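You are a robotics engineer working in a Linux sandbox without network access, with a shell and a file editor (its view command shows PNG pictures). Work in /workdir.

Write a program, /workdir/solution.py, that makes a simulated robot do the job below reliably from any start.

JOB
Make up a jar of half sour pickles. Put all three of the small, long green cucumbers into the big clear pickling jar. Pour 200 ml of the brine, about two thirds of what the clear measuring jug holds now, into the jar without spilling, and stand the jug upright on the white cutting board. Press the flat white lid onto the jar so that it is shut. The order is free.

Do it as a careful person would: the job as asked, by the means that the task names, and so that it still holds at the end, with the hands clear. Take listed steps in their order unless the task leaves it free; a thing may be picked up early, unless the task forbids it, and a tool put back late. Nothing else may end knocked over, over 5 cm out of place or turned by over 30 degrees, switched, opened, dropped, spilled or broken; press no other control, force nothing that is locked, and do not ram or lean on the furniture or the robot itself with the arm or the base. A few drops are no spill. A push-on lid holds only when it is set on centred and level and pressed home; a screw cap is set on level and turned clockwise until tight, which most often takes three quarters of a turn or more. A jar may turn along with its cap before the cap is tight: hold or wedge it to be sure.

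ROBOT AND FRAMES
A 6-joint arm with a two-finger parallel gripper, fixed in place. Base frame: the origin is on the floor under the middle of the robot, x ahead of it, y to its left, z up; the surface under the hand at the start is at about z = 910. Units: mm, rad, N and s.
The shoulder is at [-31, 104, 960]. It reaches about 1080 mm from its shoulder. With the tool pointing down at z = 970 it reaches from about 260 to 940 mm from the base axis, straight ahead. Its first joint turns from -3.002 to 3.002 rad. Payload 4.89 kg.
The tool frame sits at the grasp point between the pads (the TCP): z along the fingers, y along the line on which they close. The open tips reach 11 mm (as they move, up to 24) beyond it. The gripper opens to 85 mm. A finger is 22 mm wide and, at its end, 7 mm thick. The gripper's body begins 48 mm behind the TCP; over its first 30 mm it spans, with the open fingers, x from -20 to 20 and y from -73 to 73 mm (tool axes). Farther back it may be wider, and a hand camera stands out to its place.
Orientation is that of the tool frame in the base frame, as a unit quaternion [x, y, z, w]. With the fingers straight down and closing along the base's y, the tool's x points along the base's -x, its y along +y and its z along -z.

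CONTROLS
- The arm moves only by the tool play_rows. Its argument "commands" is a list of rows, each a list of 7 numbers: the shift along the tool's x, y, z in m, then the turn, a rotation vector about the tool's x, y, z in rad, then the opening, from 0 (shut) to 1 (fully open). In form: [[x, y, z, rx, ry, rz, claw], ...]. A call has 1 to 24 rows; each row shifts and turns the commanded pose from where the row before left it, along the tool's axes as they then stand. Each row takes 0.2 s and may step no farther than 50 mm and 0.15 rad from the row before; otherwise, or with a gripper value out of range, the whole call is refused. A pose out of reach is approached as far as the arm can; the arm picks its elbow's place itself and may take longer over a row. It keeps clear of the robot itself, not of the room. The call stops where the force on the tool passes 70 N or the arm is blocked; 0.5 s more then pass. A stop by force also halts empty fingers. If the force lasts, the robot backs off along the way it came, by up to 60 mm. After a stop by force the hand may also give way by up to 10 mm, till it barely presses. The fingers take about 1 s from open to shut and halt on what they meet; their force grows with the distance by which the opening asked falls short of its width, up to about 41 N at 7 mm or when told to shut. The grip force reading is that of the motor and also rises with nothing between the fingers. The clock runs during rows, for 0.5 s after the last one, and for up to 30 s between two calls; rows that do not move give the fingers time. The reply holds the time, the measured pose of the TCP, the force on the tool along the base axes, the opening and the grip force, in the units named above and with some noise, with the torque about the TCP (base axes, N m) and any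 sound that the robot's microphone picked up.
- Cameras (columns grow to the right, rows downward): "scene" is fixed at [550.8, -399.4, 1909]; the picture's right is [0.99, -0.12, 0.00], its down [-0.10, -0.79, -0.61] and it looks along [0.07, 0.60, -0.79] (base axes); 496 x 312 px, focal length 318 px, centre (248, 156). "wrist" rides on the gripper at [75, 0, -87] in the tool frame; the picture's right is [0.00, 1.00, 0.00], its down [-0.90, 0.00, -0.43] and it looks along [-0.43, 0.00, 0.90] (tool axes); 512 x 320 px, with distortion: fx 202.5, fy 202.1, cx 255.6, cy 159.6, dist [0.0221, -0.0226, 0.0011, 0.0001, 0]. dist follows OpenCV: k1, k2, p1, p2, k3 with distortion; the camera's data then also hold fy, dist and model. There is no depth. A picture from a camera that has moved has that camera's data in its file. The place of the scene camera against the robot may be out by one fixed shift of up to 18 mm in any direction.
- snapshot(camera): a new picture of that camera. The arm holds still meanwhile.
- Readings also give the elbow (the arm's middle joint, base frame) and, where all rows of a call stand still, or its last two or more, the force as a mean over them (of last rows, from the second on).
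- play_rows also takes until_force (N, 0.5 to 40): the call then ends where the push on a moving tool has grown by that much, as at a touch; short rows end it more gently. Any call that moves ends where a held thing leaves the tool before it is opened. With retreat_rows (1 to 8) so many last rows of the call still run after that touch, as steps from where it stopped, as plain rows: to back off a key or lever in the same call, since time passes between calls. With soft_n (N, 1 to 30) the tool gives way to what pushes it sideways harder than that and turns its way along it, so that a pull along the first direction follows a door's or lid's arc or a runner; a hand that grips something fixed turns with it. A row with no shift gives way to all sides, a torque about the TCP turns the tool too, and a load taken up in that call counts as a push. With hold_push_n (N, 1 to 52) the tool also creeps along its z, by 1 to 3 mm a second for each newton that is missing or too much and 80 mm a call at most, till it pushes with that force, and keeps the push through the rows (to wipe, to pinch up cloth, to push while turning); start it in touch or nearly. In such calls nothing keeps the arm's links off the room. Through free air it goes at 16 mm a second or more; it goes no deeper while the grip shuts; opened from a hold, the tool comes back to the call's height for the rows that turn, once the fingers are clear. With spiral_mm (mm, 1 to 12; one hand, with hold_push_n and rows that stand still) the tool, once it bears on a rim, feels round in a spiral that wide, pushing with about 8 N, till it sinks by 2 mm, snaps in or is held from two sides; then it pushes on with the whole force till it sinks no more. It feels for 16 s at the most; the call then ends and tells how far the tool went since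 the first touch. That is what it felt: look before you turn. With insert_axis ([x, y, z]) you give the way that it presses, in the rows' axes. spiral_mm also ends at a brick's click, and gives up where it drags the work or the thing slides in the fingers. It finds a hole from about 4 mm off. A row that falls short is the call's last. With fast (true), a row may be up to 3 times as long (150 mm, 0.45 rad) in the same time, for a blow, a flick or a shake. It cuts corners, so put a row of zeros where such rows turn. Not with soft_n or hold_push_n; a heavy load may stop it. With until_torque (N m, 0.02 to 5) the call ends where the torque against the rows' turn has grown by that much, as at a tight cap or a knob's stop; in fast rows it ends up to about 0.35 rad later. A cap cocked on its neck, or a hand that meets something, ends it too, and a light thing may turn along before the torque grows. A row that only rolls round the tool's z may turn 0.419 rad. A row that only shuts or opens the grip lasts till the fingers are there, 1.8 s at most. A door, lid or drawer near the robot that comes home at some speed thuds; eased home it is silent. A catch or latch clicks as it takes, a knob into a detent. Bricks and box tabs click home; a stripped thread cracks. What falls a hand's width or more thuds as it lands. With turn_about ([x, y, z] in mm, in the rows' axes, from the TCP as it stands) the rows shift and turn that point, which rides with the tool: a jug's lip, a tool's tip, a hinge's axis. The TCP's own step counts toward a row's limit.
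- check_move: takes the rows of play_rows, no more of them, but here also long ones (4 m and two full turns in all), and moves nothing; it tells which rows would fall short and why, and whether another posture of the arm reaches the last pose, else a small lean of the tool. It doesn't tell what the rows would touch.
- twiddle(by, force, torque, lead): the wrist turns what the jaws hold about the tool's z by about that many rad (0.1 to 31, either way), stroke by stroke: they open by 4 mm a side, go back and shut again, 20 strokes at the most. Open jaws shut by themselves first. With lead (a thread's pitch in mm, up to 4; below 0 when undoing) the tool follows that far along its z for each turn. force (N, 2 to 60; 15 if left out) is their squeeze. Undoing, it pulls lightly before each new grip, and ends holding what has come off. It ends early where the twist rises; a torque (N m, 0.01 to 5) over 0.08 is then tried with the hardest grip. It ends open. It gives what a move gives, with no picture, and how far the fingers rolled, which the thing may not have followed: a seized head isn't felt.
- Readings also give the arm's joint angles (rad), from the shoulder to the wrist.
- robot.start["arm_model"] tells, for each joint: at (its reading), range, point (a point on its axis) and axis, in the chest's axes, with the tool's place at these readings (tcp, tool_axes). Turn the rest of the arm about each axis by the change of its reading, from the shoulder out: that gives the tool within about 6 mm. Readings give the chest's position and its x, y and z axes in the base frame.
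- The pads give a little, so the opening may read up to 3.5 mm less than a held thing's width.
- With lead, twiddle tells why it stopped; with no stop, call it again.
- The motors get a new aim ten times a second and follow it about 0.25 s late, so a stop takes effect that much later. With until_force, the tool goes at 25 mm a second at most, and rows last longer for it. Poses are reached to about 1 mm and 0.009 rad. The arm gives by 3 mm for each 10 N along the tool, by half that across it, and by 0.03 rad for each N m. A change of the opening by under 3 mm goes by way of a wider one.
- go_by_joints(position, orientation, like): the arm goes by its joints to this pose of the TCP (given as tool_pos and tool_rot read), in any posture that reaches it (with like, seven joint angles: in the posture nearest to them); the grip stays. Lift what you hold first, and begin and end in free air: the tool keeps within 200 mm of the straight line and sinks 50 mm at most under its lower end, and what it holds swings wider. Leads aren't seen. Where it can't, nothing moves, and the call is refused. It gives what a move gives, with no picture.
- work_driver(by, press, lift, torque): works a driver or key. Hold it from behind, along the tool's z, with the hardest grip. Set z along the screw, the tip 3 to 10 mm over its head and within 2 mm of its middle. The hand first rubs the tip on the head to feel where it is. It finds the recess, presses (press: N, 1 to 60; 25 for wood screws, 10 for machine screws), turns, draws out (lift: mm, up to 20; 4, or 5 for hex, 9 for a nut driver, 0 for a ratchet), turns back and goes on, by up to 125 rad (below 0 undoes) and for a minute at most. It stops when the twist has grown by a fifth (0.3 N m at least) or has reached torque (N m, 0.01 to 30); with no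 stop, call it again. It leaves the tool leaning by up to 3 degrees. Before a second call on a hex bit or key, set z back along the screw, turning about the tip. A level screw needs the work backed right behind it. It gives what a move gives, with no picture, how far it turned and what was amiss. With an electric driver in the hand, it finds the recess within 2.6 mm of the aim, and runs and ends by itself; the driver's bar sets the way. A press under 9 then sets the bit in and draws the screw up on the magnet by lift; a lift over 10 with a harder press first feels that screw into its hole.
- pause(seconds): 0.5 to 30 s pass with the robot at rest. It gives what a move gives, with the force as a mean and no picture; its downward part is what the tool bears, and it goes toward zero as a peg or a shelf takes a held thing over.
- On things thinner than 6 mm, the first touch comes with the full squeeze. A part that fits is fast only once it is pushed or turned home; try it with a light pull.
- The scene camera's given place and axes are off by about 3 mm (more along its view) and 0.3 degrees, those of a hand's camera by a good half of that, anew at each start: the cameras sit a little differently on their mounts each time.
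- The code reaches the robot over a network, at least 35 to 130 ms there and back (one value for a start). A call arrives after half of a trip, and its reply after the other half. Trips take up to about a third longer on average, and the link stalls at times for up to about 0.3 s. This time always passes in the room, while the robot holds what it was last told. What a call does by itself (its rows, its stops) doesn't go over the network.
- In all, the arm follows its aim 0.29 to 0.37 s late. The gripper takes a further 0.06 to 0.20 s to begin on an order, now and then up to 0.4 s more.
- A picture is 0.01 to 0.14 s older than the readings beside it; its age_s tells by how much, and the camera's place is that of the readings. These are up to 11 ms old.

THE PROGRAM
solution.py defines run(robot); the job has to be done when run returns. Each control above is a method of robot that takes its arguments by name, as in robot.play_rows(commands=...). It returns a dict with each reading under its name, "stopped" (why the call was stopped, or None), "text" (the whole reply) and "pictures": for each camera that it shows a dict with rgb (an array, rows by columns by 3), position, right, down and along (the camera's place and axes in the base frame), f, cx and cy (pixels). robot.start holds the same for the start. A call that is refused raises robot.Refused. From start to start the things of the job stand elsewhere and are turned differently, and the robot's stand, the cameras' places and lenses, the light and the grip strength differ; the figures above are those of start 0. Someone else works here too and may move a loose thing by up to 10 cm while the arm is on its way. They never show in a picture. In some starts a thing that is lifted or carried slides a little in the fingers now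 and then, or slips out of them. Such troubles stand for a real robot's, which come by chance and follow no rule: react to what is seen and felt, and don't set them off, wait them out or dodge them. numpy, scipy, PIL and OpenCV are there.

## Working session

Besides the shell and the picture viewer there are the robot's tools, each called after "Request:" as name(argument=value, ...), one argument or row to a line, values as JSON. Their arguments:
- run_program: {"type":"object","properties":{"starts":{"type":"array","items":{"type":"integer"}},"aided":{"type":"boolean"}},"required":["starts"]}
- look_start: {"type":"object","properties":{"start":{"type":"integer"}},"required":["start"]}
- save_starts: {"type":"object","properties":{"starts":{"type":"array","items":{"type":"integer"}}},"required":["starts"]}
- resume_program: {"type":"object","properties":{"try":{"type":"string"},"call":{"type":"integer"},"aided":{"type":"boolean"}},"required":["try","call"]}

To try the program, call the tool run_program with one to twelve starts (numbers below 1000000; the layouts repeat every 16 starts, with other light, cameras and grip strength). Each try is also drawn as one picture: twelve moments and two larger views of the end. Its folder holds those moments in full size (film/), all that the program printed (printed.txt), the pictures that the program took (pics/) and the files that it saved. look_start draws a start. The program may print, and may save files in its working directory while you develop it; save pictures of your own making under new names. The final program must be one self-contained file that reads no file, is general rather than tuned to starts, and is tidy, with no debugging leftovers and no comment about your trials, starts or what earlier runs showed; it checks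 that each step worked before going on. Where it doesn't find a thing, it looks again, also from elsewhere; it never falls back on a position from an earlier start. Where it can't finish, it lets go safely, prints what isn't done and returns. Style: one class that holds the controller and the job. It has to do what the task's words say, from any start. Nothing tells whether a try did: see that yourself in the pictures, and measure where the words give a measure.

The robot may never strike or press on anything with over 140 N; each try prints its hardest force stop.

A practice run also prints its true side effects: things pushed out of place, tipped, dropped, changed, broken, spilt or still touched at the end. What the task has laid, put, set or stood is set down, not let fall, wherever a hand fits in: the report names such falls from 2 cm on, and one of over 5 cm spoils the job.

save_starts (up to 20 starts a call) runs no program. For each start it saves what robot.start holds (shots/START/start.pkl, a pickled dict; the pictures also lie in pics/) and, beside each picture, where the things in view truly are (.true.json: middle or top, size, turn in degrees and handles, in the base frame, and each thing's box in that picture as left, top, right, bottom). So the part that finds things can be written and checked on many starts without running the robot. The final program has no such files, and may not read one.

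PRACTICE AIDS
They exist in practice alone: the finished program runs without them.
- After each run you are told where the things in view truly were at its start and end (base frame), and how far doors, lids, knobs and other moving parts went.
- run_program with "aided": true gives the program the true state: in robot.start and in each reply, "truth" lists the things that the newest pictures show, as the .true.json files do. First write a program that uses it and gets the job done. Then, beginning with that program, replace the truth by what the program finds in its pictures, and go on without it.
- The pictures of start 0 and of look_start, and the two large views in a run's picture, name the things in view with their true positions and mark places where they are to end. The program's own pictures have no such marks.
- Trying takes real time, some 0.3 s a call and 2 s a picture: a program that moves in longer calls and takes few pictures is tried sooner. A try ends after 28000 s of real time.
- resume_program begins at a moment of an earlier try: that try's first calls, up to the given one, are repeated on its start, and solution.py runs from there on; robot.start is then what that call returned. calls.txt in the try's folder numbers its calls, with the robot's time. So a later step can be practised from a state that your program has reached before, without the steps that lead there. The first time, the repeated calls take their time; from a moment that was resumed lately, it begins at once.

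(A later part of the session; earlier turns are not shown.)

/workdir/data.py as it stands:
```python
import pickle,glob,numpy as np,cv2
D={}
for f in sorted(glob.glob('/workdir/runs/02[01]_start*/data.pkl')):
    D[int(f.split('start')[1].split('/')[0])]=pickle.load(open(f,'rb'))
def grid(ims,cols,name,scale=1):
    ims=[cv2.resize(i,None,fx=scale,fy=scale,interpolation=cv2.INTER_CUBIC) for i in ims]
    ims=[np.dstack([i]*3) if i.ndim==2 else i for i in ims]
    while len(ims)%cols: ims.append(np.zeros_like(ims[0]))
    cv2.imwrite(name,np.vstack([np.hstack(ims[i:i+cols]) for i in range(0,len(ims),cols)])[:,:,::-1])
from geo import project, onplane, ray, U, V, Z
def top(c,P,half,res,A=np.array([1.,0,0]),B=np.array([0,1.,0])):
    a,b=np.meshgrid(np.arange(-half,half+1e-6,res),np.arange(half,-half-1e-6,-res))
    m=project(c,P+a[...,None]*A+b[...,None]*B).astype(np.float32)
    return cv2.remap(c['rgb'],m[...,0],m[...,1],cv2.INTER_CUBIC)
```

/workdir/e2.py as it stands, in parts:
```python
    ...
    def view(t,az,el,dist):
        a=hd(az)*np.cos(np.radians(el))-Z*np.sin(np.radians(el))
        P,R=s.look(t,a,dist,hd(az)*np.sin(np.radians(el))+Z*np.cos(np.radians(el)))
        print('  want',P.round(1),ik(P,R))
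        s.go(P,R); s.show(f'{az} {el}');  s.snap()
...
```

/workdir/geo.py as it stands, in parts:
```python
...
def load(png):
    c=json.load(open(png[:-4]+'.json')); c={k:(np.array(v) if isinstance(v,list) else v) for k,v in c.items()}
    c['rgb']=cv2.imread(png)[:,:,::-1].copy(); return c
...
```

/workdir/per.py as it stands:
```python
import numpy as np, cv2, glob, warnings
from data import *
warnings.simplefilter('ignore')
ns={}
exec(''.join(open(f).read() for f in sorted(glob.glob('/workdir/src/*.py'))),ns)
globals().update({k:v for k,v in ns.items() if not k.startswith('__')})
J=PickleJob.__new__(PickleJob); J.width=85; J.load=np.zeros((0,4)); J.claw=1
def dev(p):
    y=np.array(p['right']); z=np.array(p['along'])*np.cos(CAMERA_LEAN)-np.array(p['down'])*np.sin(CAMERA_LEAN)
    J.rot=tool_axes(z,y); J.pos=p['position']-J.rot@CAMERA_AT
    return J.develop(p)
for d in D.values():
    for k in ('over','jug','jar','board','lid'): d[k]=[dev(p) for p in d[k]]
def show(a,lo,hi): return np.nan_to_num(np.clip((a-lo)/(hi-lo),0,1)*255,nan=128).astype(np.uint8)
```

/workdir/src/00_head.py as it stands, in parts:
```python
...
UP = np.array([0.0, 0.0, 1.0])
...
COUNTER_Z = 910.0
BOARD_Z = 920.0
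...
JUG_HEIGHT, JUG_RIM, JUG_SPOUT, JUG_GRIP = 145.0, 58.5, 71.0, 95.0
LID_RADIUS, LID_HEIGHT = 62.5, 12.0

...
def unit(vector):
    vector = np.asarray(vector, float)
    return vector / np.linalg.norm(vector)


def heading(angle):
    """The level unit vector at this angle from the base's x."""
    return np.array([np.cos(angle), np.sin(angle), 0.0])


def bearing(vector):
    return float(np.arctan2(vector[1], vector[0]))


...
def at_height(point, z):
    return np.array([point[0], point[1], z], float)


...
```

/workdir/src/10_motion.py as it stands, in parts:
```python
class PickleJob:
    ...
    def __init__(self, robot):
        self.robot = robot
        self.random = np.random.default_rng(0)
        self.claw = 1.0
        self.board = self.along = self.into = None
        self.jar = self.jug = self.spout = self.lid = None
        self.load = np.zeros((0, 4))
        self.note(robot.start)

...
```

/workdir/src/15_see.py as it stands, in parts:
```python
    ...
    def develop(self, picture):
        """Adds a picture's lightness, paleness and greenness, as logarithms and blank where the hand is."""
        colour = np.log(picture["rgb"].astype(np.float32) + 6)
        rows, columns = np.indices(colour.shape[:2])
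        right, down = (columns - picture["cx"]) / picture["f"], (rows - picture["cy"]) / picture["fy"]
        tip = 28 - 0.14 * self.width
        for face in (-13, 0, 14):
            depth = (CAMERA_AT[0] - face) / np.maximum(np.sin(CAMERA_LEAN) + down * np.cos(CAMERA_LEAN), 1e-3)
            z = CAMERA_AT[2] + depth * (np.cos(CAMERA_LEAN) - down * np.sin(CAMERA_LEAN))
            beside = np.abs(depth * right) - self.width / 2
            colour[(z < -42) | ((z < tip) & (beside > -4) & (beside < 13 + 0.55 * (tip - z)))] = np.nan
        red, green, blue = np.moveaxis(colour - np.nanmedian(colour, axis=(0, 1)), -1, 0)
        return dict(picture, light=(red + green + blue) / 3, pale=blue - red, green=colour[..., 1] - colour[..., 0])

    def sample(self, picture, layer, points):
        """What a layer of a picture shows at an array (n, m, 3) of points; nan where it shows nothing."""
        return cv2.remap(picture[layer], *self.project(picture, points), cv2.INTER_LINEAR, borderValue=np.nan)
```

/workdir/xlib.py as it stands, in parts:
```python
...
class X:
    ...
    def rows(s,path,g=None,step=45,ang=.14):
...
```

View /workdir/v/a.png

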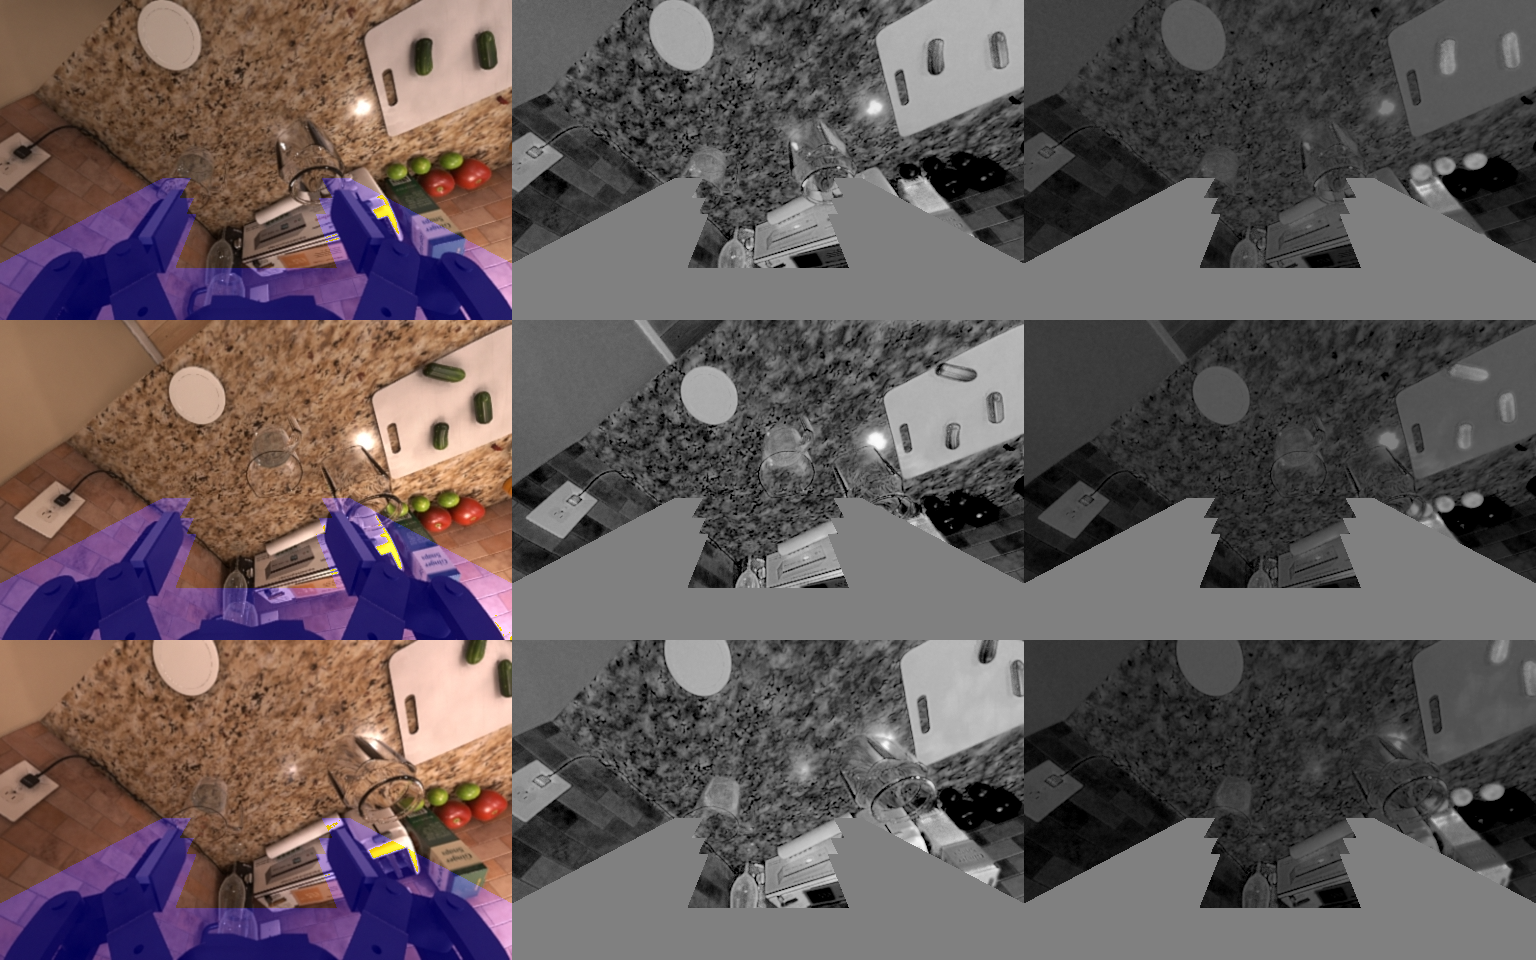

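```bash
cd /workdir && sed -i 's/tip = 28 - 0.14 \* self.width/tip = 26 - 0.15 * self.width/; s/(z < -42) | ((z < tip) & (beside > -4) & (beside < 13 + 0.55 \* (tip - z)))/(z < -46) | ((z < tip) \& (beside > -3) \& (beside < 12 + 0.42 * (tip - z)))/' src/15_see.py && cat >> src/15_see.py <<'E'

    @staticmethod
    def grid(middle, half, step):
        """A level square of points about middle; x grows with the columns and y with the rows."""
        ticks = step * np.arange(-(half // step), half // step + 1)
        return middle + np.stack([*np.meshgrid(ticks, ticks), np.zeros((len(ticks),) * 2)], axis=-1)

    @staticmethod
    def match(layer, kernel):
        """The kernel's response at each place of a layer, in which blanks count as nothing."""
        return cv2.filter2D(np.nan_to_num(layer).astype(np.float32), -1, kernel.astype(np.float32),
                            borderType=cv2.BORDER_CONSTANT)

    def contrast(self, pictures, layer, points, normals):
        """How much paler or lighter the pictures are just inside an outline than just outside it."""
        across = points + np.array([-3.0, -1.0, 1.0, 3.0])[:, None, None] * normals
        values = np.array([self.sample(picture, layer, across) for picture in pictures])
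        steps = np.clip(values[:, :2].mean(axis=1) - values[:, 2:].mean(axis=1), -0.4, 0.4)
        return float(np.nansum(steps) / max(np.isfinite(steps).sum(), 0.6 * len(points)))

    @staticmethod
    def climb(score, start, steps):
        """The place near start where a score is highest, and that score."""
        simplex = np.vstack([np.zeros(len(start)), np.eye(len(start))])
        best = optimize.minimize(lambda x: -score(start + x * steps), simplex[0], method="Nelder-Mead",
                                 options={"initial_simplex": simplex, "xatol": 0.03, "fatol": 1.0})
        return start + best.x * steps, -float(best.fun)

    def spot_board(self, pictures):
        """The middle of the pale rectangle of the cutting board, the angle of its length, and how plain it is."""
        points = self.grid(np.array([500.0, 300.0, BOARD_Z]), 800, 8)
        pale = np.fmin.reduce([self.sample(picture, "pale", points) for picture in pictures])
        pale = np.clip(pale, 0, 0.3) - 0.15
        near, found = self.grid(np.zeros(3), 300, 8), []
        for angle in np.arange(0, np.pi, 0.05):
            beyond = np.maximum(np.abs(near @ heading(angle)) - BOARD_SIZE[0] / 2,
                                np.abs(near @ heading(angle + np.pi / 2)) - BOARD_SIZE[1] / 2)
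            fit = self.match(pale, 1.0 * ((beyond < 0) & (beyond > -60)) - 1.5 * ((beyond > 0) & (beyond < 30)))
            found.append((fit.max(), *points.reshape(-1, 3)[fit.argmax(), :2], angle))

        def outline(place):
            axes, spread = [heading(place[2] + k * np.pi / 2) for k in range(4)], np.linspace(-0.42, 0.42, 40)
            edges = [axes[k] * BOARD_SIZE[k % 2] / 2 + np.outer(spread, axes[k - 1] * BOARD_SIZE[k % 2 - 1])
                     for k in range(4)]
            return self.contrast(pictures, "pale", at_height(place, BOARD_Z) + np.vstack(edges),
                                 2 * np.repeat(axes, len(spread), axis=0))

        place, score = self.climb(outline, np.array(max(found)[1:]), np.array([6, 6, 0.025]))
        return at_height(place, BOARD_Z), place[2], score
E
sed -i 's/^LID_RADIUS, LID_HEIGHT = 62.5, 12.0/&\nBOARD_SIZE = (400.0, 290.0)/' src/00_head.py
python3 -c "
from per import *
import time
for k,d in D.items():
    t=time.time(); m,a,s=J.spot_board(d['over']); e=m-d['t0']['board']
    print(k,round(e@U,1),round(e@V,1),round(np.degrees(a),2),round(s,3),round(time.time()-t,2))
"
```

```text
16 15.0 -0.4 135.62 0.239 0.45
17 20.2 -4.2 135.42 0.219 0.46
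18 26.5 -1.9 135.32 0.187 0.48
19 20.1 -1.5 135.31 0.243 0.47
20 22.3 -2.7 135.46 0.236 0.47
21 19.2 -3.1 135.31 0.239 0.47
22 19.7 -1.0 135.37 0.249 0.5
23 23.4 -1.8 135.37 0.207 0.5
24 21.0 -3.2 135.36 0.241 0.49
25 19.1 -0.1 135.48 0.263 0.5
26 19.7 -0.8 135.22 0.235 0.52
27 21.0 -0.2 135.34 0.238 0.46
28 23.0 -2.9 135.47 0.221 0.48
29 20.5 -3.7 135.38 0.25 0.56
30 20.2 -0.7 135.44 0.22 0.45
31 18.5 -0.9 135.38 0.239 0.44
```

```bash
cd /workdir && python3 -c "
from per import *
ims=[]
P=[]
for k,d in D.items():
    b=d['t0']['board']
    r=[]
    for ax,o,c,half in ((U,V,220,100),(-U,V,180,100),(V,U,143,150),(-V,U,147,150)):
      for side in (-1,1):
        ts=np.arange(c-15,c+15,.5)
        pts=b+ts[:,None,None]*ax+(side*np.linspace(0.4,1,30)*half)[None,:,None]*o
        prof=np.nanmean([J.sample(p,'pale',pts) for p in d['over']+d['board']],axis=(0,2))
        g=np.convolve(-np.gradient(prof),np.ones(5),'same'); r.append(ts[np.nanargmax(g[3:-3])+3])
    P.append(r)
print(np.array(P)); print(np.median(P,0))
"
```

```text
[[216.5 214.5 186.  188.  143.  146.5 147.5 145. ]
 [220.  220.5 179.5 180.5 140.  142.  150.5 148. ]
 [224.  228.  172.5 173.5 142.  144.  146.  143.5]
 [220.  220.  180.5 182.5 144.5 146.5 147.  145. ]
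 [223.  221.5 177.5 179.  141.5 143.5 148.  146. ]
 [218.5 218.5 182.5 181.5 143.  145.5 148.  146. ]
 [220.5 219.5 181.5 182.5 145.5 145.  146.  144.5]
 [225.  222.5 178.  178.5 142.5 143.5 146.5 144.5]
 [221.  220.  176.5 177.5 142.5 140.5 148.  146.5]
 [219.5 218.  180.5 182.5 146.  145.  145.5 144. ]
 [219.  219.  180.  184.5 147.5 147.5 146.5 145.5]
 [221.5 220.5 180.  180.5 145.  147.  145.5 144. ]
 [223.5 222.5 176.  178.  141.  142.5 147.5 145.5]
 [219.5 218.5 179.  179.5 142.  144.5 148.5 147. ]
 [221.  220.  178.5 182.  143.5 145.  146.  144. ]
 [220.5 220.5 183.  182.5 147.  147.  147.  145. ]]
[220.5  220.   179.75 181.   143.   145.   147.   145.  ]
```

```bash
cd /workdir && cat > t1.py <<'E'
from per import *
import time
def rings(self,pictures,points,step,inner,outer,kind):
    near=self.grid(np.zeros(3),outer+2*step,step); r=np.hypot(near[...,0],near[...,1]); a=2*np.arctan2(near[...,1],near[...,0])
    band=np.clip(np.minimum(r-inner,outer-r)/step+.5,0,1); band/=band.sum()
    tot=0; cover=0
    for p in pictures:
        L=self.sample(p,'light',points)
        if kind=='ridge':
            L=cv2.GaussianBlur(L,(5,5),0.7)
            xx,yy,xy=[cv2.Sobel(L,-1,*o,ksize=3) for o in ((2,0),(0,2),(1,1))]
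            c,s=xx-yy,2*xy; m=np.hypot(c,s); w=(xx+yy>0)/(m+np.nanmedian(m))
        else:
            gx,gy=cv2.Sobel(L,-1,1,0),cv2.Sobel(L,-1,0,1)
            c,s=gx*gx-gy*gy,2*gx*gy; m=np.hypot(c,s); w=1/(m+np.nanmedian(m))
        tot=tot+self.match(c*w,band*np.cos(a))+self.match(s*w,band*np.sin(a))
        cover=cover+self.match(np.isfinite(m),band)
    return tot/np.sqrt(np.maximum(cover,1))
def peaks(score,points,n=3,sep=40):
    out=[]; score=score.copy()
    for _ in range(n):
        i=np.unravel_index(score.argmax(),score.shape); out.append((points[i],score[i])); score[np.linalg.norm(points-points[i],axis=-1)<sep]=-9
    return out
if __name__=='__main__':
  for k,d in D.items():
    b=d['t0']['board']; line=f'{k}'
    for name,h,i,o,kind in (('jar',1100,46,58,'edge'),('jar',1100,47,54,'ridge'),('jug',1055,56,60,'ridge')):
        pts=J.grid(at_height(b+520*U-50*V,h),380,2.)
        sc=rings(J,d['over'],pts,2.,i,o,kind)
        dist=np.linalg.norm((pts-d['t0'][name])[...,:2],axis=-1)
        line+=f' | {name} {sc[dist<8].max():.2f} {sc[dist>25].max():.2f}'
    print(line)
E
python3 t1.py
```

```text
16 | jar 0.76 0.44 | jar 0.44 0.20 | jug 0.45 0.26
17 | jar 0.80 0.40 | jar 0.49 0.19 | jug 0.60 0.26
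18 | jar 0.69 0.38 | jar 0.41 0.19 | jug 0.25 0.30
19 | jar 0.75 0.39 | jar 0.47 0.18 | jug 0.57 0.23
20 | jar 0.84 0.39 | jar 0.48 0.19 | jug 0.64 0.34
21 | jar 0.66 0.41 | jar 0.38 0.19 | jug 0.72 0.24
22 | jar 0.72 0.43 | jar 0.49 0.22 | jug 0.43 0.34
23 | jar 0.66 0.39 | jar 0.43 0.20 | jug 0.43 0.33
24 | jar 0.44 0.38 | jar 0.23 0.20 | jug 0.52 0.26
25 | jar 0.84 0.36 | jar 0.58 0.21 | jug 0.55 0.32
26 | jar 0.74 0.40 | jar 0.51 0.19 | jug 0.32 0.25
27 | jar 0.75 0.43 | jar 0.45 0.19 | jug 0.51 0.25
28 | jar 0.73 0.40 | jar 0.39 0.20 | jug 0.53 0.28
29 | jar 0.82 0.37 | jar 0.50 0.21 | jug 0.68 0.27
30 | jar 0.48 0.42 | jar 0.26 0.22 | jug 0.34 0.27
31 | jar 0.82 0.37 | jar 0.58 0.22 | jug 0.44 0.25
```

```bash
cd /workdir && python3 -c "
from per import *
acc=[];acc2=[]
for k,d in D.items():
    t=d['t1']; s=heading(t['spout'])
    acc.append(top(d['jug'][0],t['jug']+145*UP,110,.35,s,np.cross(UP,s)).astype(float))
    if k!=31: acc2.append(top(d['jar'][0],t['jar']+190*UP,110,.35).astype(float))
grid([np.clip(np.mean(a,0)*1.7,0,255).astype(np.uint8) for a in (acc,acc2)],2,'v/a.png')
"
```

```text
(no output)
```

View /workdir/v/a.png

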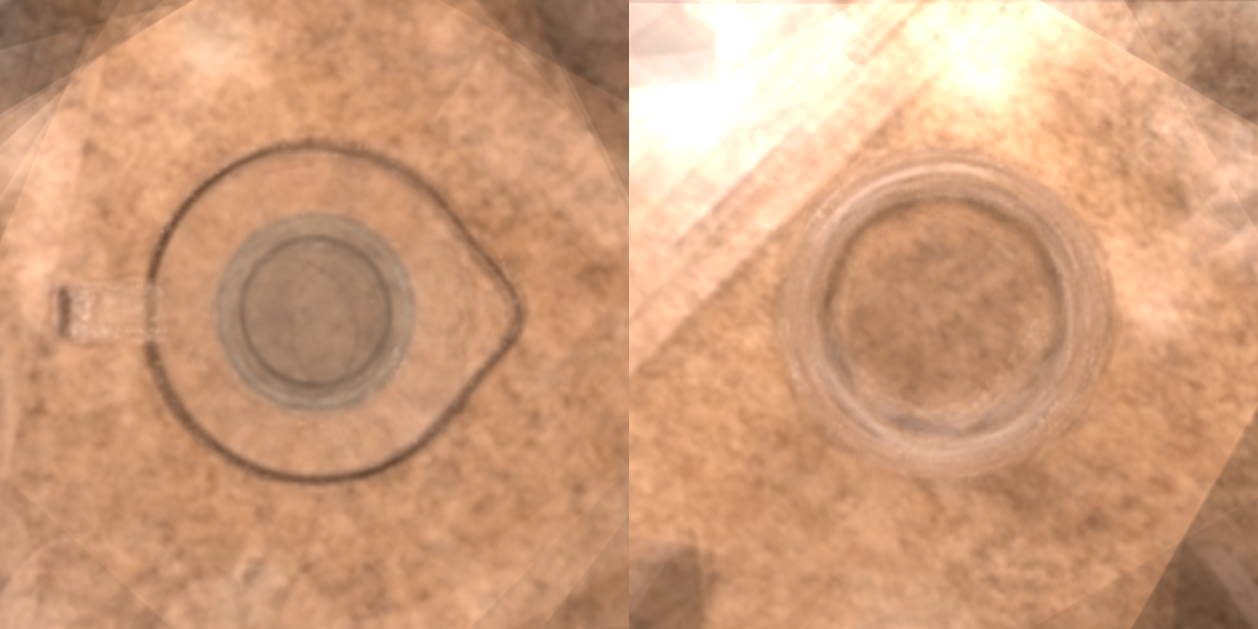

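```bash
cd /workdir && python3 - <<'E'
s=open('src/15_see.py').read()
s=s.replace('''    @staticmethod
    def project(picture, points):
        """The columns and rows at which a picture shows these points; -9 for those out of its view."""
        axes = np.array([picture["right"], picture["down"], picture["along"]])
        x, y, depth = np.moveaxis((points - np.array(picture["position"])) @ axes.T, -1, 0)
''','''    def camera(self, picture):
        """The camera's place and its axes (as columns) for a picture, with the error of its mount taken out."""
        axes = np.column_stack([picture["right"], picture["down"], picture["along"]])
        return picture["position"] + axes @ self.mount[:3], axes @ Rotation.from_rotvec(self.mount[3:]).as_matrix()

    def project(self, picture, points):
        """The columns and rows at which a picture shows these points; -9 for those out of its view."""
        eye, axes = self.camera(picture)
        x, y, depth = np.moveaxis((points - eye) @ axes, -1, 0)
''')
s=s.replace('''    def spot_board(''','''    def calibrate(self, pictures, middle):
        """Finds the error of the camera's mount: all pictures have to agree on the grain of the counter."""
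        points = self.grid(at_height(middle, COUNTER_Z), 330, 1.5)
        views = []
        for picture in pictures:
            light = self.sample(picture, "light", points)
            grain = light - cv2.GaussianBlur(light, (15, 15), 4)
            views.append((picture, np.uint8(np.clip(128 + 200 * np.nan_to_num(grain), 0, 255)), np.isfinite(grain)))

        def effect(picture, spots):
            eye, axes = self.camera(picture)
            rays = spots - eye
            shifts = np.array([0 * rays + axis for axis in axes.T] + [np.cross(axis, rays) for axis in axes.T])
            return (shifts - rays * shifts[..., 2:] / rays[:, 2:])[..., :2].reshape(6, -1).T

        effects, misses = [np.zeros((0, 6))], [np.zeros(0)]
        for (a, grain_a, seen_a), (b, grain_b, seen_b) in itertools.combinations(views, 2):
            both = cv2.erode(np.uint8(seen_a & seen_b), np.ones((25, 25)))
            marks = cv2.goodFeaturesToTrack(grain_a, 150, 0.02, 14, mask=both)
            if marks is not None:
                moved, found, unlike = cv2.calcOpticalFlowPyrLK(grain_a, grain_b, marks, None, maxLevel=2)
                good = (found[:, 0] > 0) & (unlike[:, 0] < 16)
                spots = points[0, 0] + 1.5 * np.pad(marks[good, 0], ((0, 0), (0, 1)))
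                effects.append(effect(a, spots) - effect(b, spots))
                misses.append(1.5 * (moved - marks)[good].ravel())
        usual = np.array([2.0, 2.0, 2.0, 0.003, 0.003, 0.003])
        effects, misses = np.vstack(effects) * usual, np.concatenate(misses)
        error = np.zeros(6)
        for tolerance in np.geomspace(5, 0.4, 12):
            weights = 1 / (1 + ((effects @ error - misses) / tolerance) ** 2) ** 2
            error = np.linalg.solve(effects.T * weights @ effects + np.eye(6), effects.T * weights @ misses)
        self.dbg = len(misses), weights.sum(), np.sqrt(np.diag(np.linalg.inv(effects.T * weights @ effects + np.eye(6))))
        self.mount = self.mount + error * usual

    def spot_board(''')
open('src/15_see.py','w').write(s)
s=open('src/10_motion.py').read()
s=s.replace("        self.claw = 1.0\n","        self.claw = 1.0\n        self.mount = np.zeros(6)\n")
open('src/10_motion.py','w').write(s)
E
sed -i 's/J.claw=1/J.claw=1; J.mount=np.zeros(6)/' per.py
cat > t2.py <<'E'
from per import *
import time
np.set_printoptions(suppress=True,linewidth=200)
M={}
for k,d in D.items():
    mid=d['t0']['board']+500*U-150*V
    for name,ps in (('all',d['over']+d['jug']+d['jar']+d['lid']),('over',d['over']),('close',d['jug']+d['jar']+d['lid'])):
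        t=time.time(); J.mount=np.zeros(6); J.calibrate(ps,mid); t=time.time()-t
        print(k,name,(J.mount*[1,1,1,1e3,1e3,1e3]).round(1),J.dbg[0],int(J.dbg[1]),J.dbg[2].round(2),round(t,1))
        if name=='all': M[k]=J.mount
pickle.dump(M,open('mounts.pkl','wb'))
E
python3 t2.py
```

```text
16 all [-1.1  1.6  0.7  2.8 -2.7  0.8] 9204 3830 [0.03 0.04 0.02 0.06 0.04 0.02] 1.2
16 over [ 0.4 -0.   0.5  2.4 -3.1 -0.9] 1150 637 [0.58 0.98 0.18 0.27 0.5  0.63] 0.4
16 close [-2.4  1.1  1.1  1.6 -0.5  0.7] 3456 1599 [0.06 0.08 0.04 0.11 0.07 0.06] 0.6
17 all [ 0.5  1.3  2.8 -2.6  0.9  1.6] 6416 2720 [0.04 0.05 0.03 0.07 0.05 0.03] 1.3
17 over [ 1.6  0.3  2.9 -2.8 -0.5  1.3] 872 298 [0.59 0.98 0.17 0.27 0.51 0.64] 0.2
17 close [ 1.   1.8  2.9 -2.  -0.4  1.3] 2350 1197 [0.1  0.08 0.05 0.12 0.13 0.08] 0.5
18 all [ 2.4  2.7 -4.7 -1.4  3.2 -0.2] 7716 2342 [0.05 0.07 0.02 0.09 0.06 0.03] 1.2
18 over [ 1.5 -0.1 -4.1  1.3  0.6  2.2] 1172 349 [0.59 0.98 0.17 0.3  0.5  0.64] 0.2
18 close [ 1.8  2.4 -4.5 -1.6  4.3  0.1] 2670 833 [0.11 0.11 0.05 0.16 0.14 0.07] 0.5
19 all [ 0.8 -0.3  1.9  0.2  0.6  1. ] 7708 3772 [0.04 0.04 0.03 0.06 0.04 0.02] 1.2
19 over [0.7 0.3 2.1 1.7 0.6 1.1] 1068 606 [0.58 0.98 0.18 0.27 0.51 0.63] 0.2
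19 close [ 0.5 -0.2  2.   0.2  0.6  0.8] 2844 1509 [0.07 0.07 0.05 0.1  0.11 0.06] 0.6
20 all [ 3.7  1.2 -1.  -1.9 -2.  -0. ] 6298 2473 [0.04 0.06 0.03 0.08 0.05 0.03] 1.3
20 over [ 3.1 -0.  -0.2  1.3 -1.9  1. ] 1030 387 [0.58 0.97 0.17 0.29 0.49 0.62] 0.3
20 close [ 3.9  1.4 -0.9 -1.7 -2.4 -1. ] 2150 1007 [0.08 0.11 0.06 0.14 0.12 0.08] 0.6
21 all [ 1.9 -1.1  0.9 -5.2 -0.6 -0.5] 8556 3831 [0.03 0.04 0.02 0.05 0.04 0.02] 1.4
21 over [ 1.2  0.   0.8 -4.2 -2.4  1.3] 1328 648 [0.55 0.92 0.16 0.24 0.47 0.6 ] 0.3
21 close [ 1.9 -0.5  1.  -4.6 -0.4 -1.9] 3052 1664 [0.1  0.07 0.04 0.09 0.13 0.09] 0.6
22 all [ 1.6  0.9 -0.8 -0.1  1.  -0.9] 7502 2791 [0.04 0.05 0.02 0.07 0.04 0.03] 1.3
22 over [ 2.2  0.1 -0.3 -0.  -2.4  0.1] 1158 395 [0.58 0.98 0.18 0.29 0.51 0.64] 0.3
22 close [ 1.   1.1 -0.4  0.9  1.9 -1.4] 2396 1212 [0.08 0.08 0.05 0.1  0.09 0.07] 0.7
23 all [ 0.5  0.5 -2.6 -2.   1.8  1.2] 9692 2310 [0.04 0.05 0.03 0.07 0.05 0.03] 1.4
23 over [-0.4 -0.4 -2.7 -0.2  3.9  2.4] 1224 252 [0.59 0.98 0.22 0.4  0.52 0.64] 0.2
23 close [-1.2  1.  -2.3 -0.9  3.5 -1.4] 3548 1563 [0.07 0.08 0.05 0.1  0.07 0.06] 0.6
24 all [-0.4  0.9 -2.4 -3.1  0.1  1.3] 7532 3271 [0.04 0.05 0.03 0.07 0.04 0.02] 1.3
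24 over [ 1.   0.4 -1.3  0.4 -1.1  0.1] 1128 403 [0.58 0.96 0.19 0.36 0.5  0.63] 0.2
24 close [ 0.   1.2 -2.2 -3.8 -1.   1.1] 2360 1444 [0.08 0.08 0.05 0.13 0.09 0.08] 0.5
25 all [1.1 1.6 0.1 0.7 1.2 0.3] 7210 3456 [0.04 0.05 0.03 0.06 0.05 0.02] 1.3
25 over [ 1.3 -0.2  0.3  0.9 -1.4  1.3] 858 593 [0.57 0.98 0.16 0.22 0.49 0.62] 0.2
25 close [0.3 2.  0.5 1.5 2.8 0.9] 2636 1283 [0.09 0.07 0.04 0.09 0.11 0.06] 0.6
26 all [ 1.6 -0.8  4.5 -2.1  1.1 -1.2] 7928 3911 [0.04 0.04 0.02 0.06 0.04 0.02] 1.5
26 over [ 1.4 -0.4  4.8 -0.2 -0.3 -0.1] 1018 575 [0.56 0.94 0.16 0.26 0.49 0.61] 0.2
26 close [ 1.4 -1.3  4.3 -3.7  1.5 -1.2] 3056 1663 [0.06 0.07 0.03 0.09 0.08 0.05] 0.5
27 all [ 0.7  0.6 -0.1 -2.1 -0.3 -1.6] 7020 3434 [0.04 0.04 0.02 0.06 0.05 0.02] 1.0
27 over [ 0.2  0.7  0.9  0.7 -1.6 -0. ] 1342 763 [0.57 0.96 0.16 0.22 0.49 0.62] 0.2
27 close [ 0.8  0.5 -0.3 -2.  -0.9 -2.2] 1470 795 [0.1  0.09 0.04 0.12 0.13 0.06] 0.4
28 all [ 1.4  2.6 -2.9 -0.5  1.4  0.6] 7582 3558 [0.04 0.04 0.02 0.06 0.05 0.02] 1.2
28 over [ 1.4 -0.  -1.9  1.8 -0.1  1.5] 1046 556 [0.57 0.97 0.17 0.25 0.48 0.61] 0.3
28 close [ 1.4  2.7 -3.1 -0.3  1.4  0.6] 2574 1247 [0.07 0.08 0.04 0.11 0.08 0.06] 0.5
29 all [ 1.8  0.1  0.9 -3.7 -1.8  1.3] 6572 3319 [0.04 0.05 0.02 0.06 0.04 0.02] 1.3
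29 over [ 1.9  0.8  0.8 -4.2 -2.2  1.5] 852 432 [0.57 0.97 0.16 0.23 0.5  0.64] 0.3
29 close [ 1.8  0.3  0.8 -3.4 -2.5  1. ] 2410 1479 [0.07 0.08 0.04 0.11 0.08 0.06] 0.5
30 all [ 0.5 -0.9 -1.8 -1.8 -1.4 -1.4] 8604 3840 [0.03 0.05 0.02 0.06 0.04 0.02] 1.2
30 over [-0.2 -0.9 -2.5 -3.5 -2.3 -0.3] 1314 553 [0.59 0.98 0.17 0.26 0.49 0.63] 0.2
30 close [ 0.5 -1.1 -1.9 -1.4 -1.4 -1.5] 2862 1664 [0.08 0.09 0.06 0.11 0.06 0.06] 0.6
31 all [-0.7  0.3  4.6 -1.   1.4  0.1] 6788 2253 [0.05 0.05 0.03 0.07 0.06 0.03] 1.3
31 over [-0.   0.9  4.9 -2.3 -0.2 -0.2] 662 246 [0.6  0.98 0.23 0.43 0.51 0.64] 0.3
31 close [-2.3  0.7  4.3  0.5  1.5 -0.8] 2906 1118 [0.08 0.09 0.04 0.09 0.09 0.06] 0.6
```

```bash
cd /workdir && cat >> per.py <<'E'
M=pickle.load(open('/workdir/mounts.pkl','rb'))
def topc(c,P,half,res,A=np.array([1.,0,0]),B=np.array([0,1.,0])):
    a,b=np.meshgrid(np.arange(-half,half+1e-6,res),np.arange(half,-half-1e-6,-res))
    return cv2.remap(c['rgb'],*J.project(c,P+a[...,None]*A+b[...,None]*B),cv2.INTER_CUBIC)
E
python3 -c "
from per import *
acc=[];acc2=[];acc3=[];acc4=[]
for k,d in D.items():
    t=d['t1']; s=heading(t['spout']); J.mount=M[k]
    acc.append(topc(d['jug'][0],t['jug']+145*UP,110,.35,s,np.cross(UP,s)).astype(float))
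    for p in d['jug'][1:]: acc3.append(topc(p,t['jug']+145*UP,110,.35,s,np.cross(UP,s)).astype(float))
    acc2.append(topc(d['jar'][0],t['jar']+190*UP,110,.35).astype(float))
    for p in d['jar'][1:]:
        e=unit((p['position']-t['jar'])*[1,1,0]); acc4.append(topc(p,t['jar']+190*UP,110,.35,e,np.cross(UP,e)).astype(float))
grid([np.clip(np.mean(a,0)*1.7,0,255).astype(np.uint8) for a in (acc,acc2,acc3,acc4)],2,'v/a.png')
"
```

```text
(no output)
```

View /workdir/v/a.png

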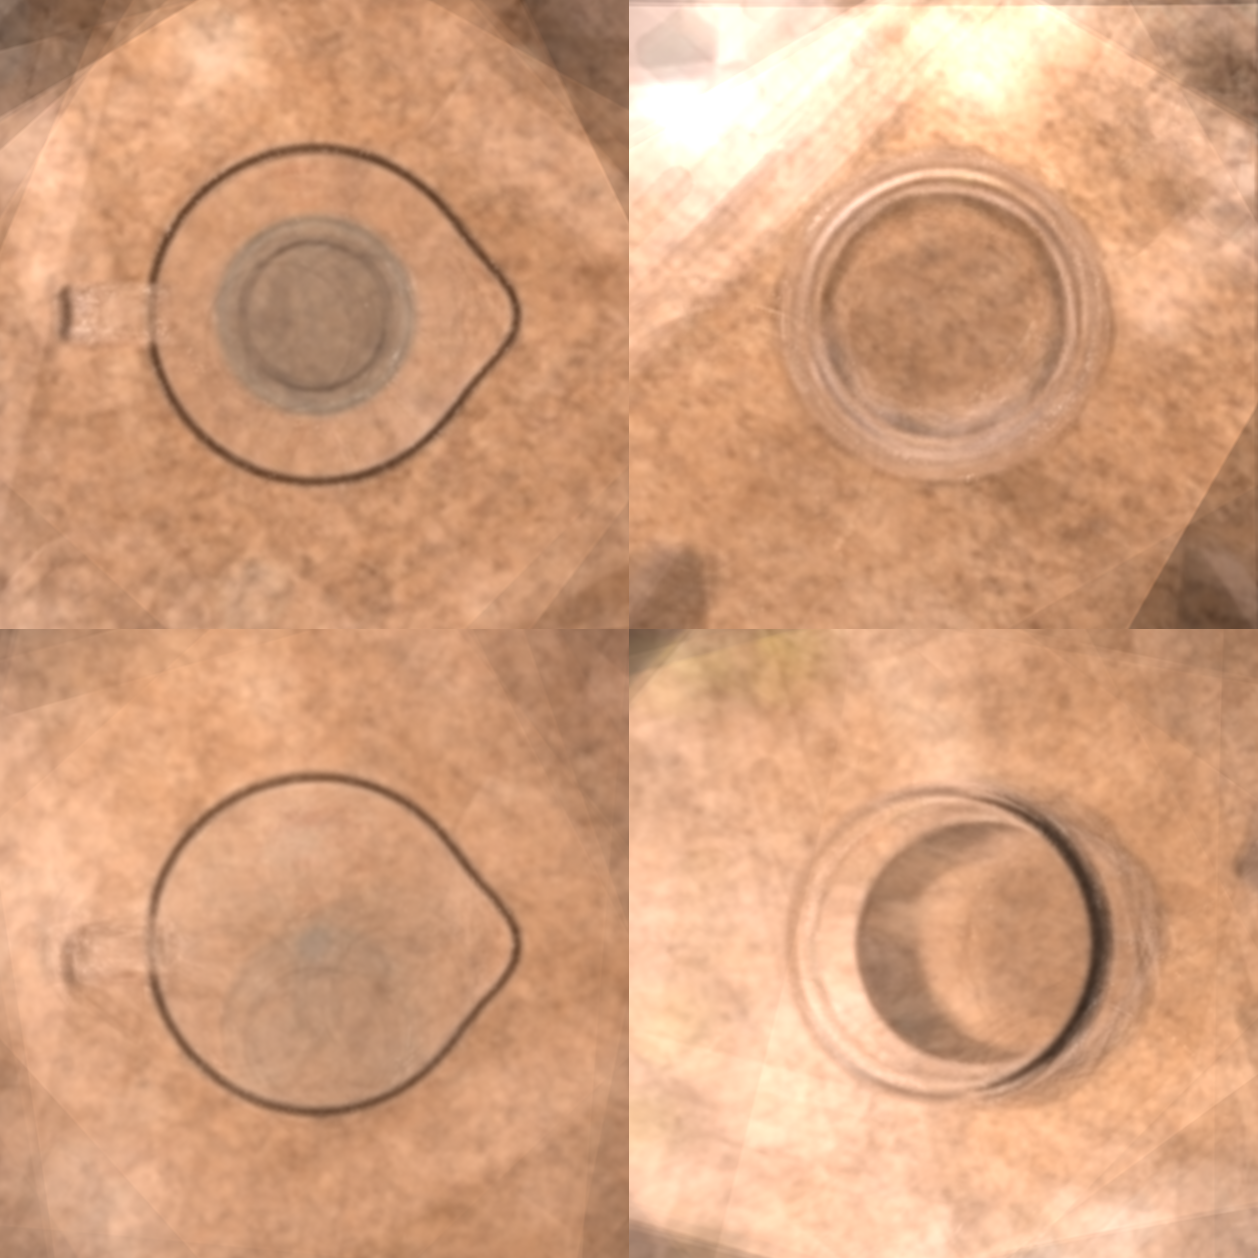

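```bash
cd /workdir && python3 -c "
from per import *
np.set_printoptions(suppress=True,linewidth=220)
th=np.radians(np.r_[0:60:5,60:181:20]); rs=np.arange(50,78,.25); acc=[]
for k,d in D.items():
    t=d['t1']; J.mount=M[k]
    for sg in (1,-1):
        pts=t['jug']+145*UP+rs[:,None,None]*np.array([heading(t['spout']+sg*a) for a in th])[None]
        acc+=[J.sample(p,'light',pts) for p in d['jug']]
m=np.nanmean(acc,0); print(np.degrees(th).round()); print(rs[ndimage.gaussian_filter1d(m,2,axis=0).argmin(0)])
print(m[:,-3].round(2)[20:50])
rs=np.arange(42,66,1.); B={}
for k,d in D.items():
    J.mount=M[k]
    for p,t in [(p,d['t1']) for p in d['jar']]+[(p,d['t0']) for p in d['over']]:
        c=t['jar']+190*UP; e=p['position']-c; lean=np.arccos(unit(e)[2])
        r=[]
        for offs in ((-.3,0,.3),(-.9,-.7,.7,.9),(-1.4,-1.2,1.2,1.4),(2.8,3.14,3.5)):
            pts=c+rs[:,None,None]*np.array([heading(bearing(e)+a) for a in offs])[None]
            r.append(np.nanmean(J.sample(p,'light',pts),1))
        B.setdefault(round(lean/.2)*.2,[]).append(r)
print(rs)
for l in sorted(B):
    print('lean',round(l,1),len(B[l])); m=np.nanmean(B[l],0); print((100*(m-m[:,:1])).round().astype(int))
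"
```

```text
[  0.   5.  10.  15.  20.  25.  30.  35.  40.  45.  50.  55.  60.  80. 100. 120. 140. 160. 180.]
[71.   70.   67.25 64.75 62.   60.5  59.5  59.   58.75 58.75 58.75 58.75 58.75 58.5  58.25 58.25 58.   58.   57.  ]
[ 0.   -0.02 -0.05 -0.08 -0.13 -0.2  -0.27 -0.34 -0.41 -0.48 -0.53 -0.57 -0.59 -0.59 -0.56 -0.52 -0.46 -0.39 -0.32 -0.26 -0.21 -0.17 -0.14 -0.11 -0.09 -0.08 -0.07 -0.06 -0.06 -0.05]
[42. 43. 44. 45. 46. 47. 48. 49. 50. 51. 52. 53. 54. 55. 56. 57. 58. 59. 60. 61. 62. 63. 64. 65.]
lean 0.0 15
[[ 0  4 20 30 29 22 19 29 40 38 28 26 27 30 31 30 29 27 28 30 34 36 37 36]
 [ 0  6 17 21 17  8  9 21 31 28 20 17 18 22 23 21 18 14 14 18 21 23 23 22]
 [ 0 13 25 31 26 21 28 39 42 35 29 29 30 31 30 28 23 19 22 25 29 31 32 34]
 [ 0 19 26 21 14 10 17 25 22 18 16 18 23 22 19 16 14 17 22 24 24 24 25 26]]
lean 0.4 32
[[  0  -2  -3  -2  -2  -2  -3  -5 -11 -28 -61 -90 -94 -83 -67 -55 -40 -22  -7  -1  -1   1   2   2]
 [  0  -1   0   0   1   1   1   1  -2 -21 -56 -80 -79 -62 -46 -28 -12  -9 -10  -9 -12 -10 -10  -9]
 [  0   9  14  20  26  28  27  29  33  24   8  10  23  29  28  28  30  29  29  30  31  33  35  36]
 [  0  -1  -4  -7  -6  -2   1   2   1  -2  -7  -8  -8  -6  -4  -4  -5  -5  -3  -2  -4  -5  -6  -6]]
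lean 0.6 15
[[   0    0    0   -1   -2   -2   -1   -1   -9  -29  -53  -73  -88 -100 -109 -110  -97  -67  -32   -7    5    7    7    7]
 [   0    1    2    3    4    4    3    1  -12  -37  -62  -79  -89 -101 -110 -113  -97  -64  -30  -10   -7  -11  -16  -18]
 [   0    3    6    7    7   10   14   16   10  -12  -38  -54  -56  -51  -42  -30  -16   -6    1    6    9   11   13   15]
 [   0   -3   -6   -7   -5   -2    0    0    1    0   -2   -3   -3   -4   -4   -3   -3   -3   -3   -4   -3   -2   -2   -3]]
lean 0.8 23
[[   0    0    0    0    0    0   -1   -4  -11  -25  -48  -79 -106 -120 -123 -121 -110  -95  -71  -40  -17   -5    0    1]
 [   0    0   -1   -2   -2   -2   -2   -4  -10  -21  -39  -60  -77  -89  -98 -105 -103  -85  -58  -29   -9    1    3    3]
 [   0    6    8   10   13   14   16   16   12   -2  -31  -57  -64  -63  -65  -63  -47  -24   -3    6    9   10   10   10]
 [   0    2    5    6    7    9   10   11   10    6    5    2    1    3    4    5    5    5    5    4    5    5    6    6]]
lean 1.0 27
[[  0   0  -1  -1  -2  -4  -5  -6 -10 -17 -27 -36 -40 -36 -31 -27 -25 -22 -18 -12  -5  -2   3   7]
 [  0  -1  -2  -1   5   6   6   6   4  -6 -24 -43 -59 -70 -79 -86 -91 -88 -76 -52 -25  -6   6  10]
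 [  0   2   3   3   4   3   2   1  -4 -19 -44 -62 -75 -82 -85 -77 -58 -34 -12  -1   3   3   2  -1]
 [  0   2  11  12  11  10   6   3   0  -7 -11 -14 -14 -15 -13  -9  -2  -6  -5  -4  -4  -4  -3   3]]
```

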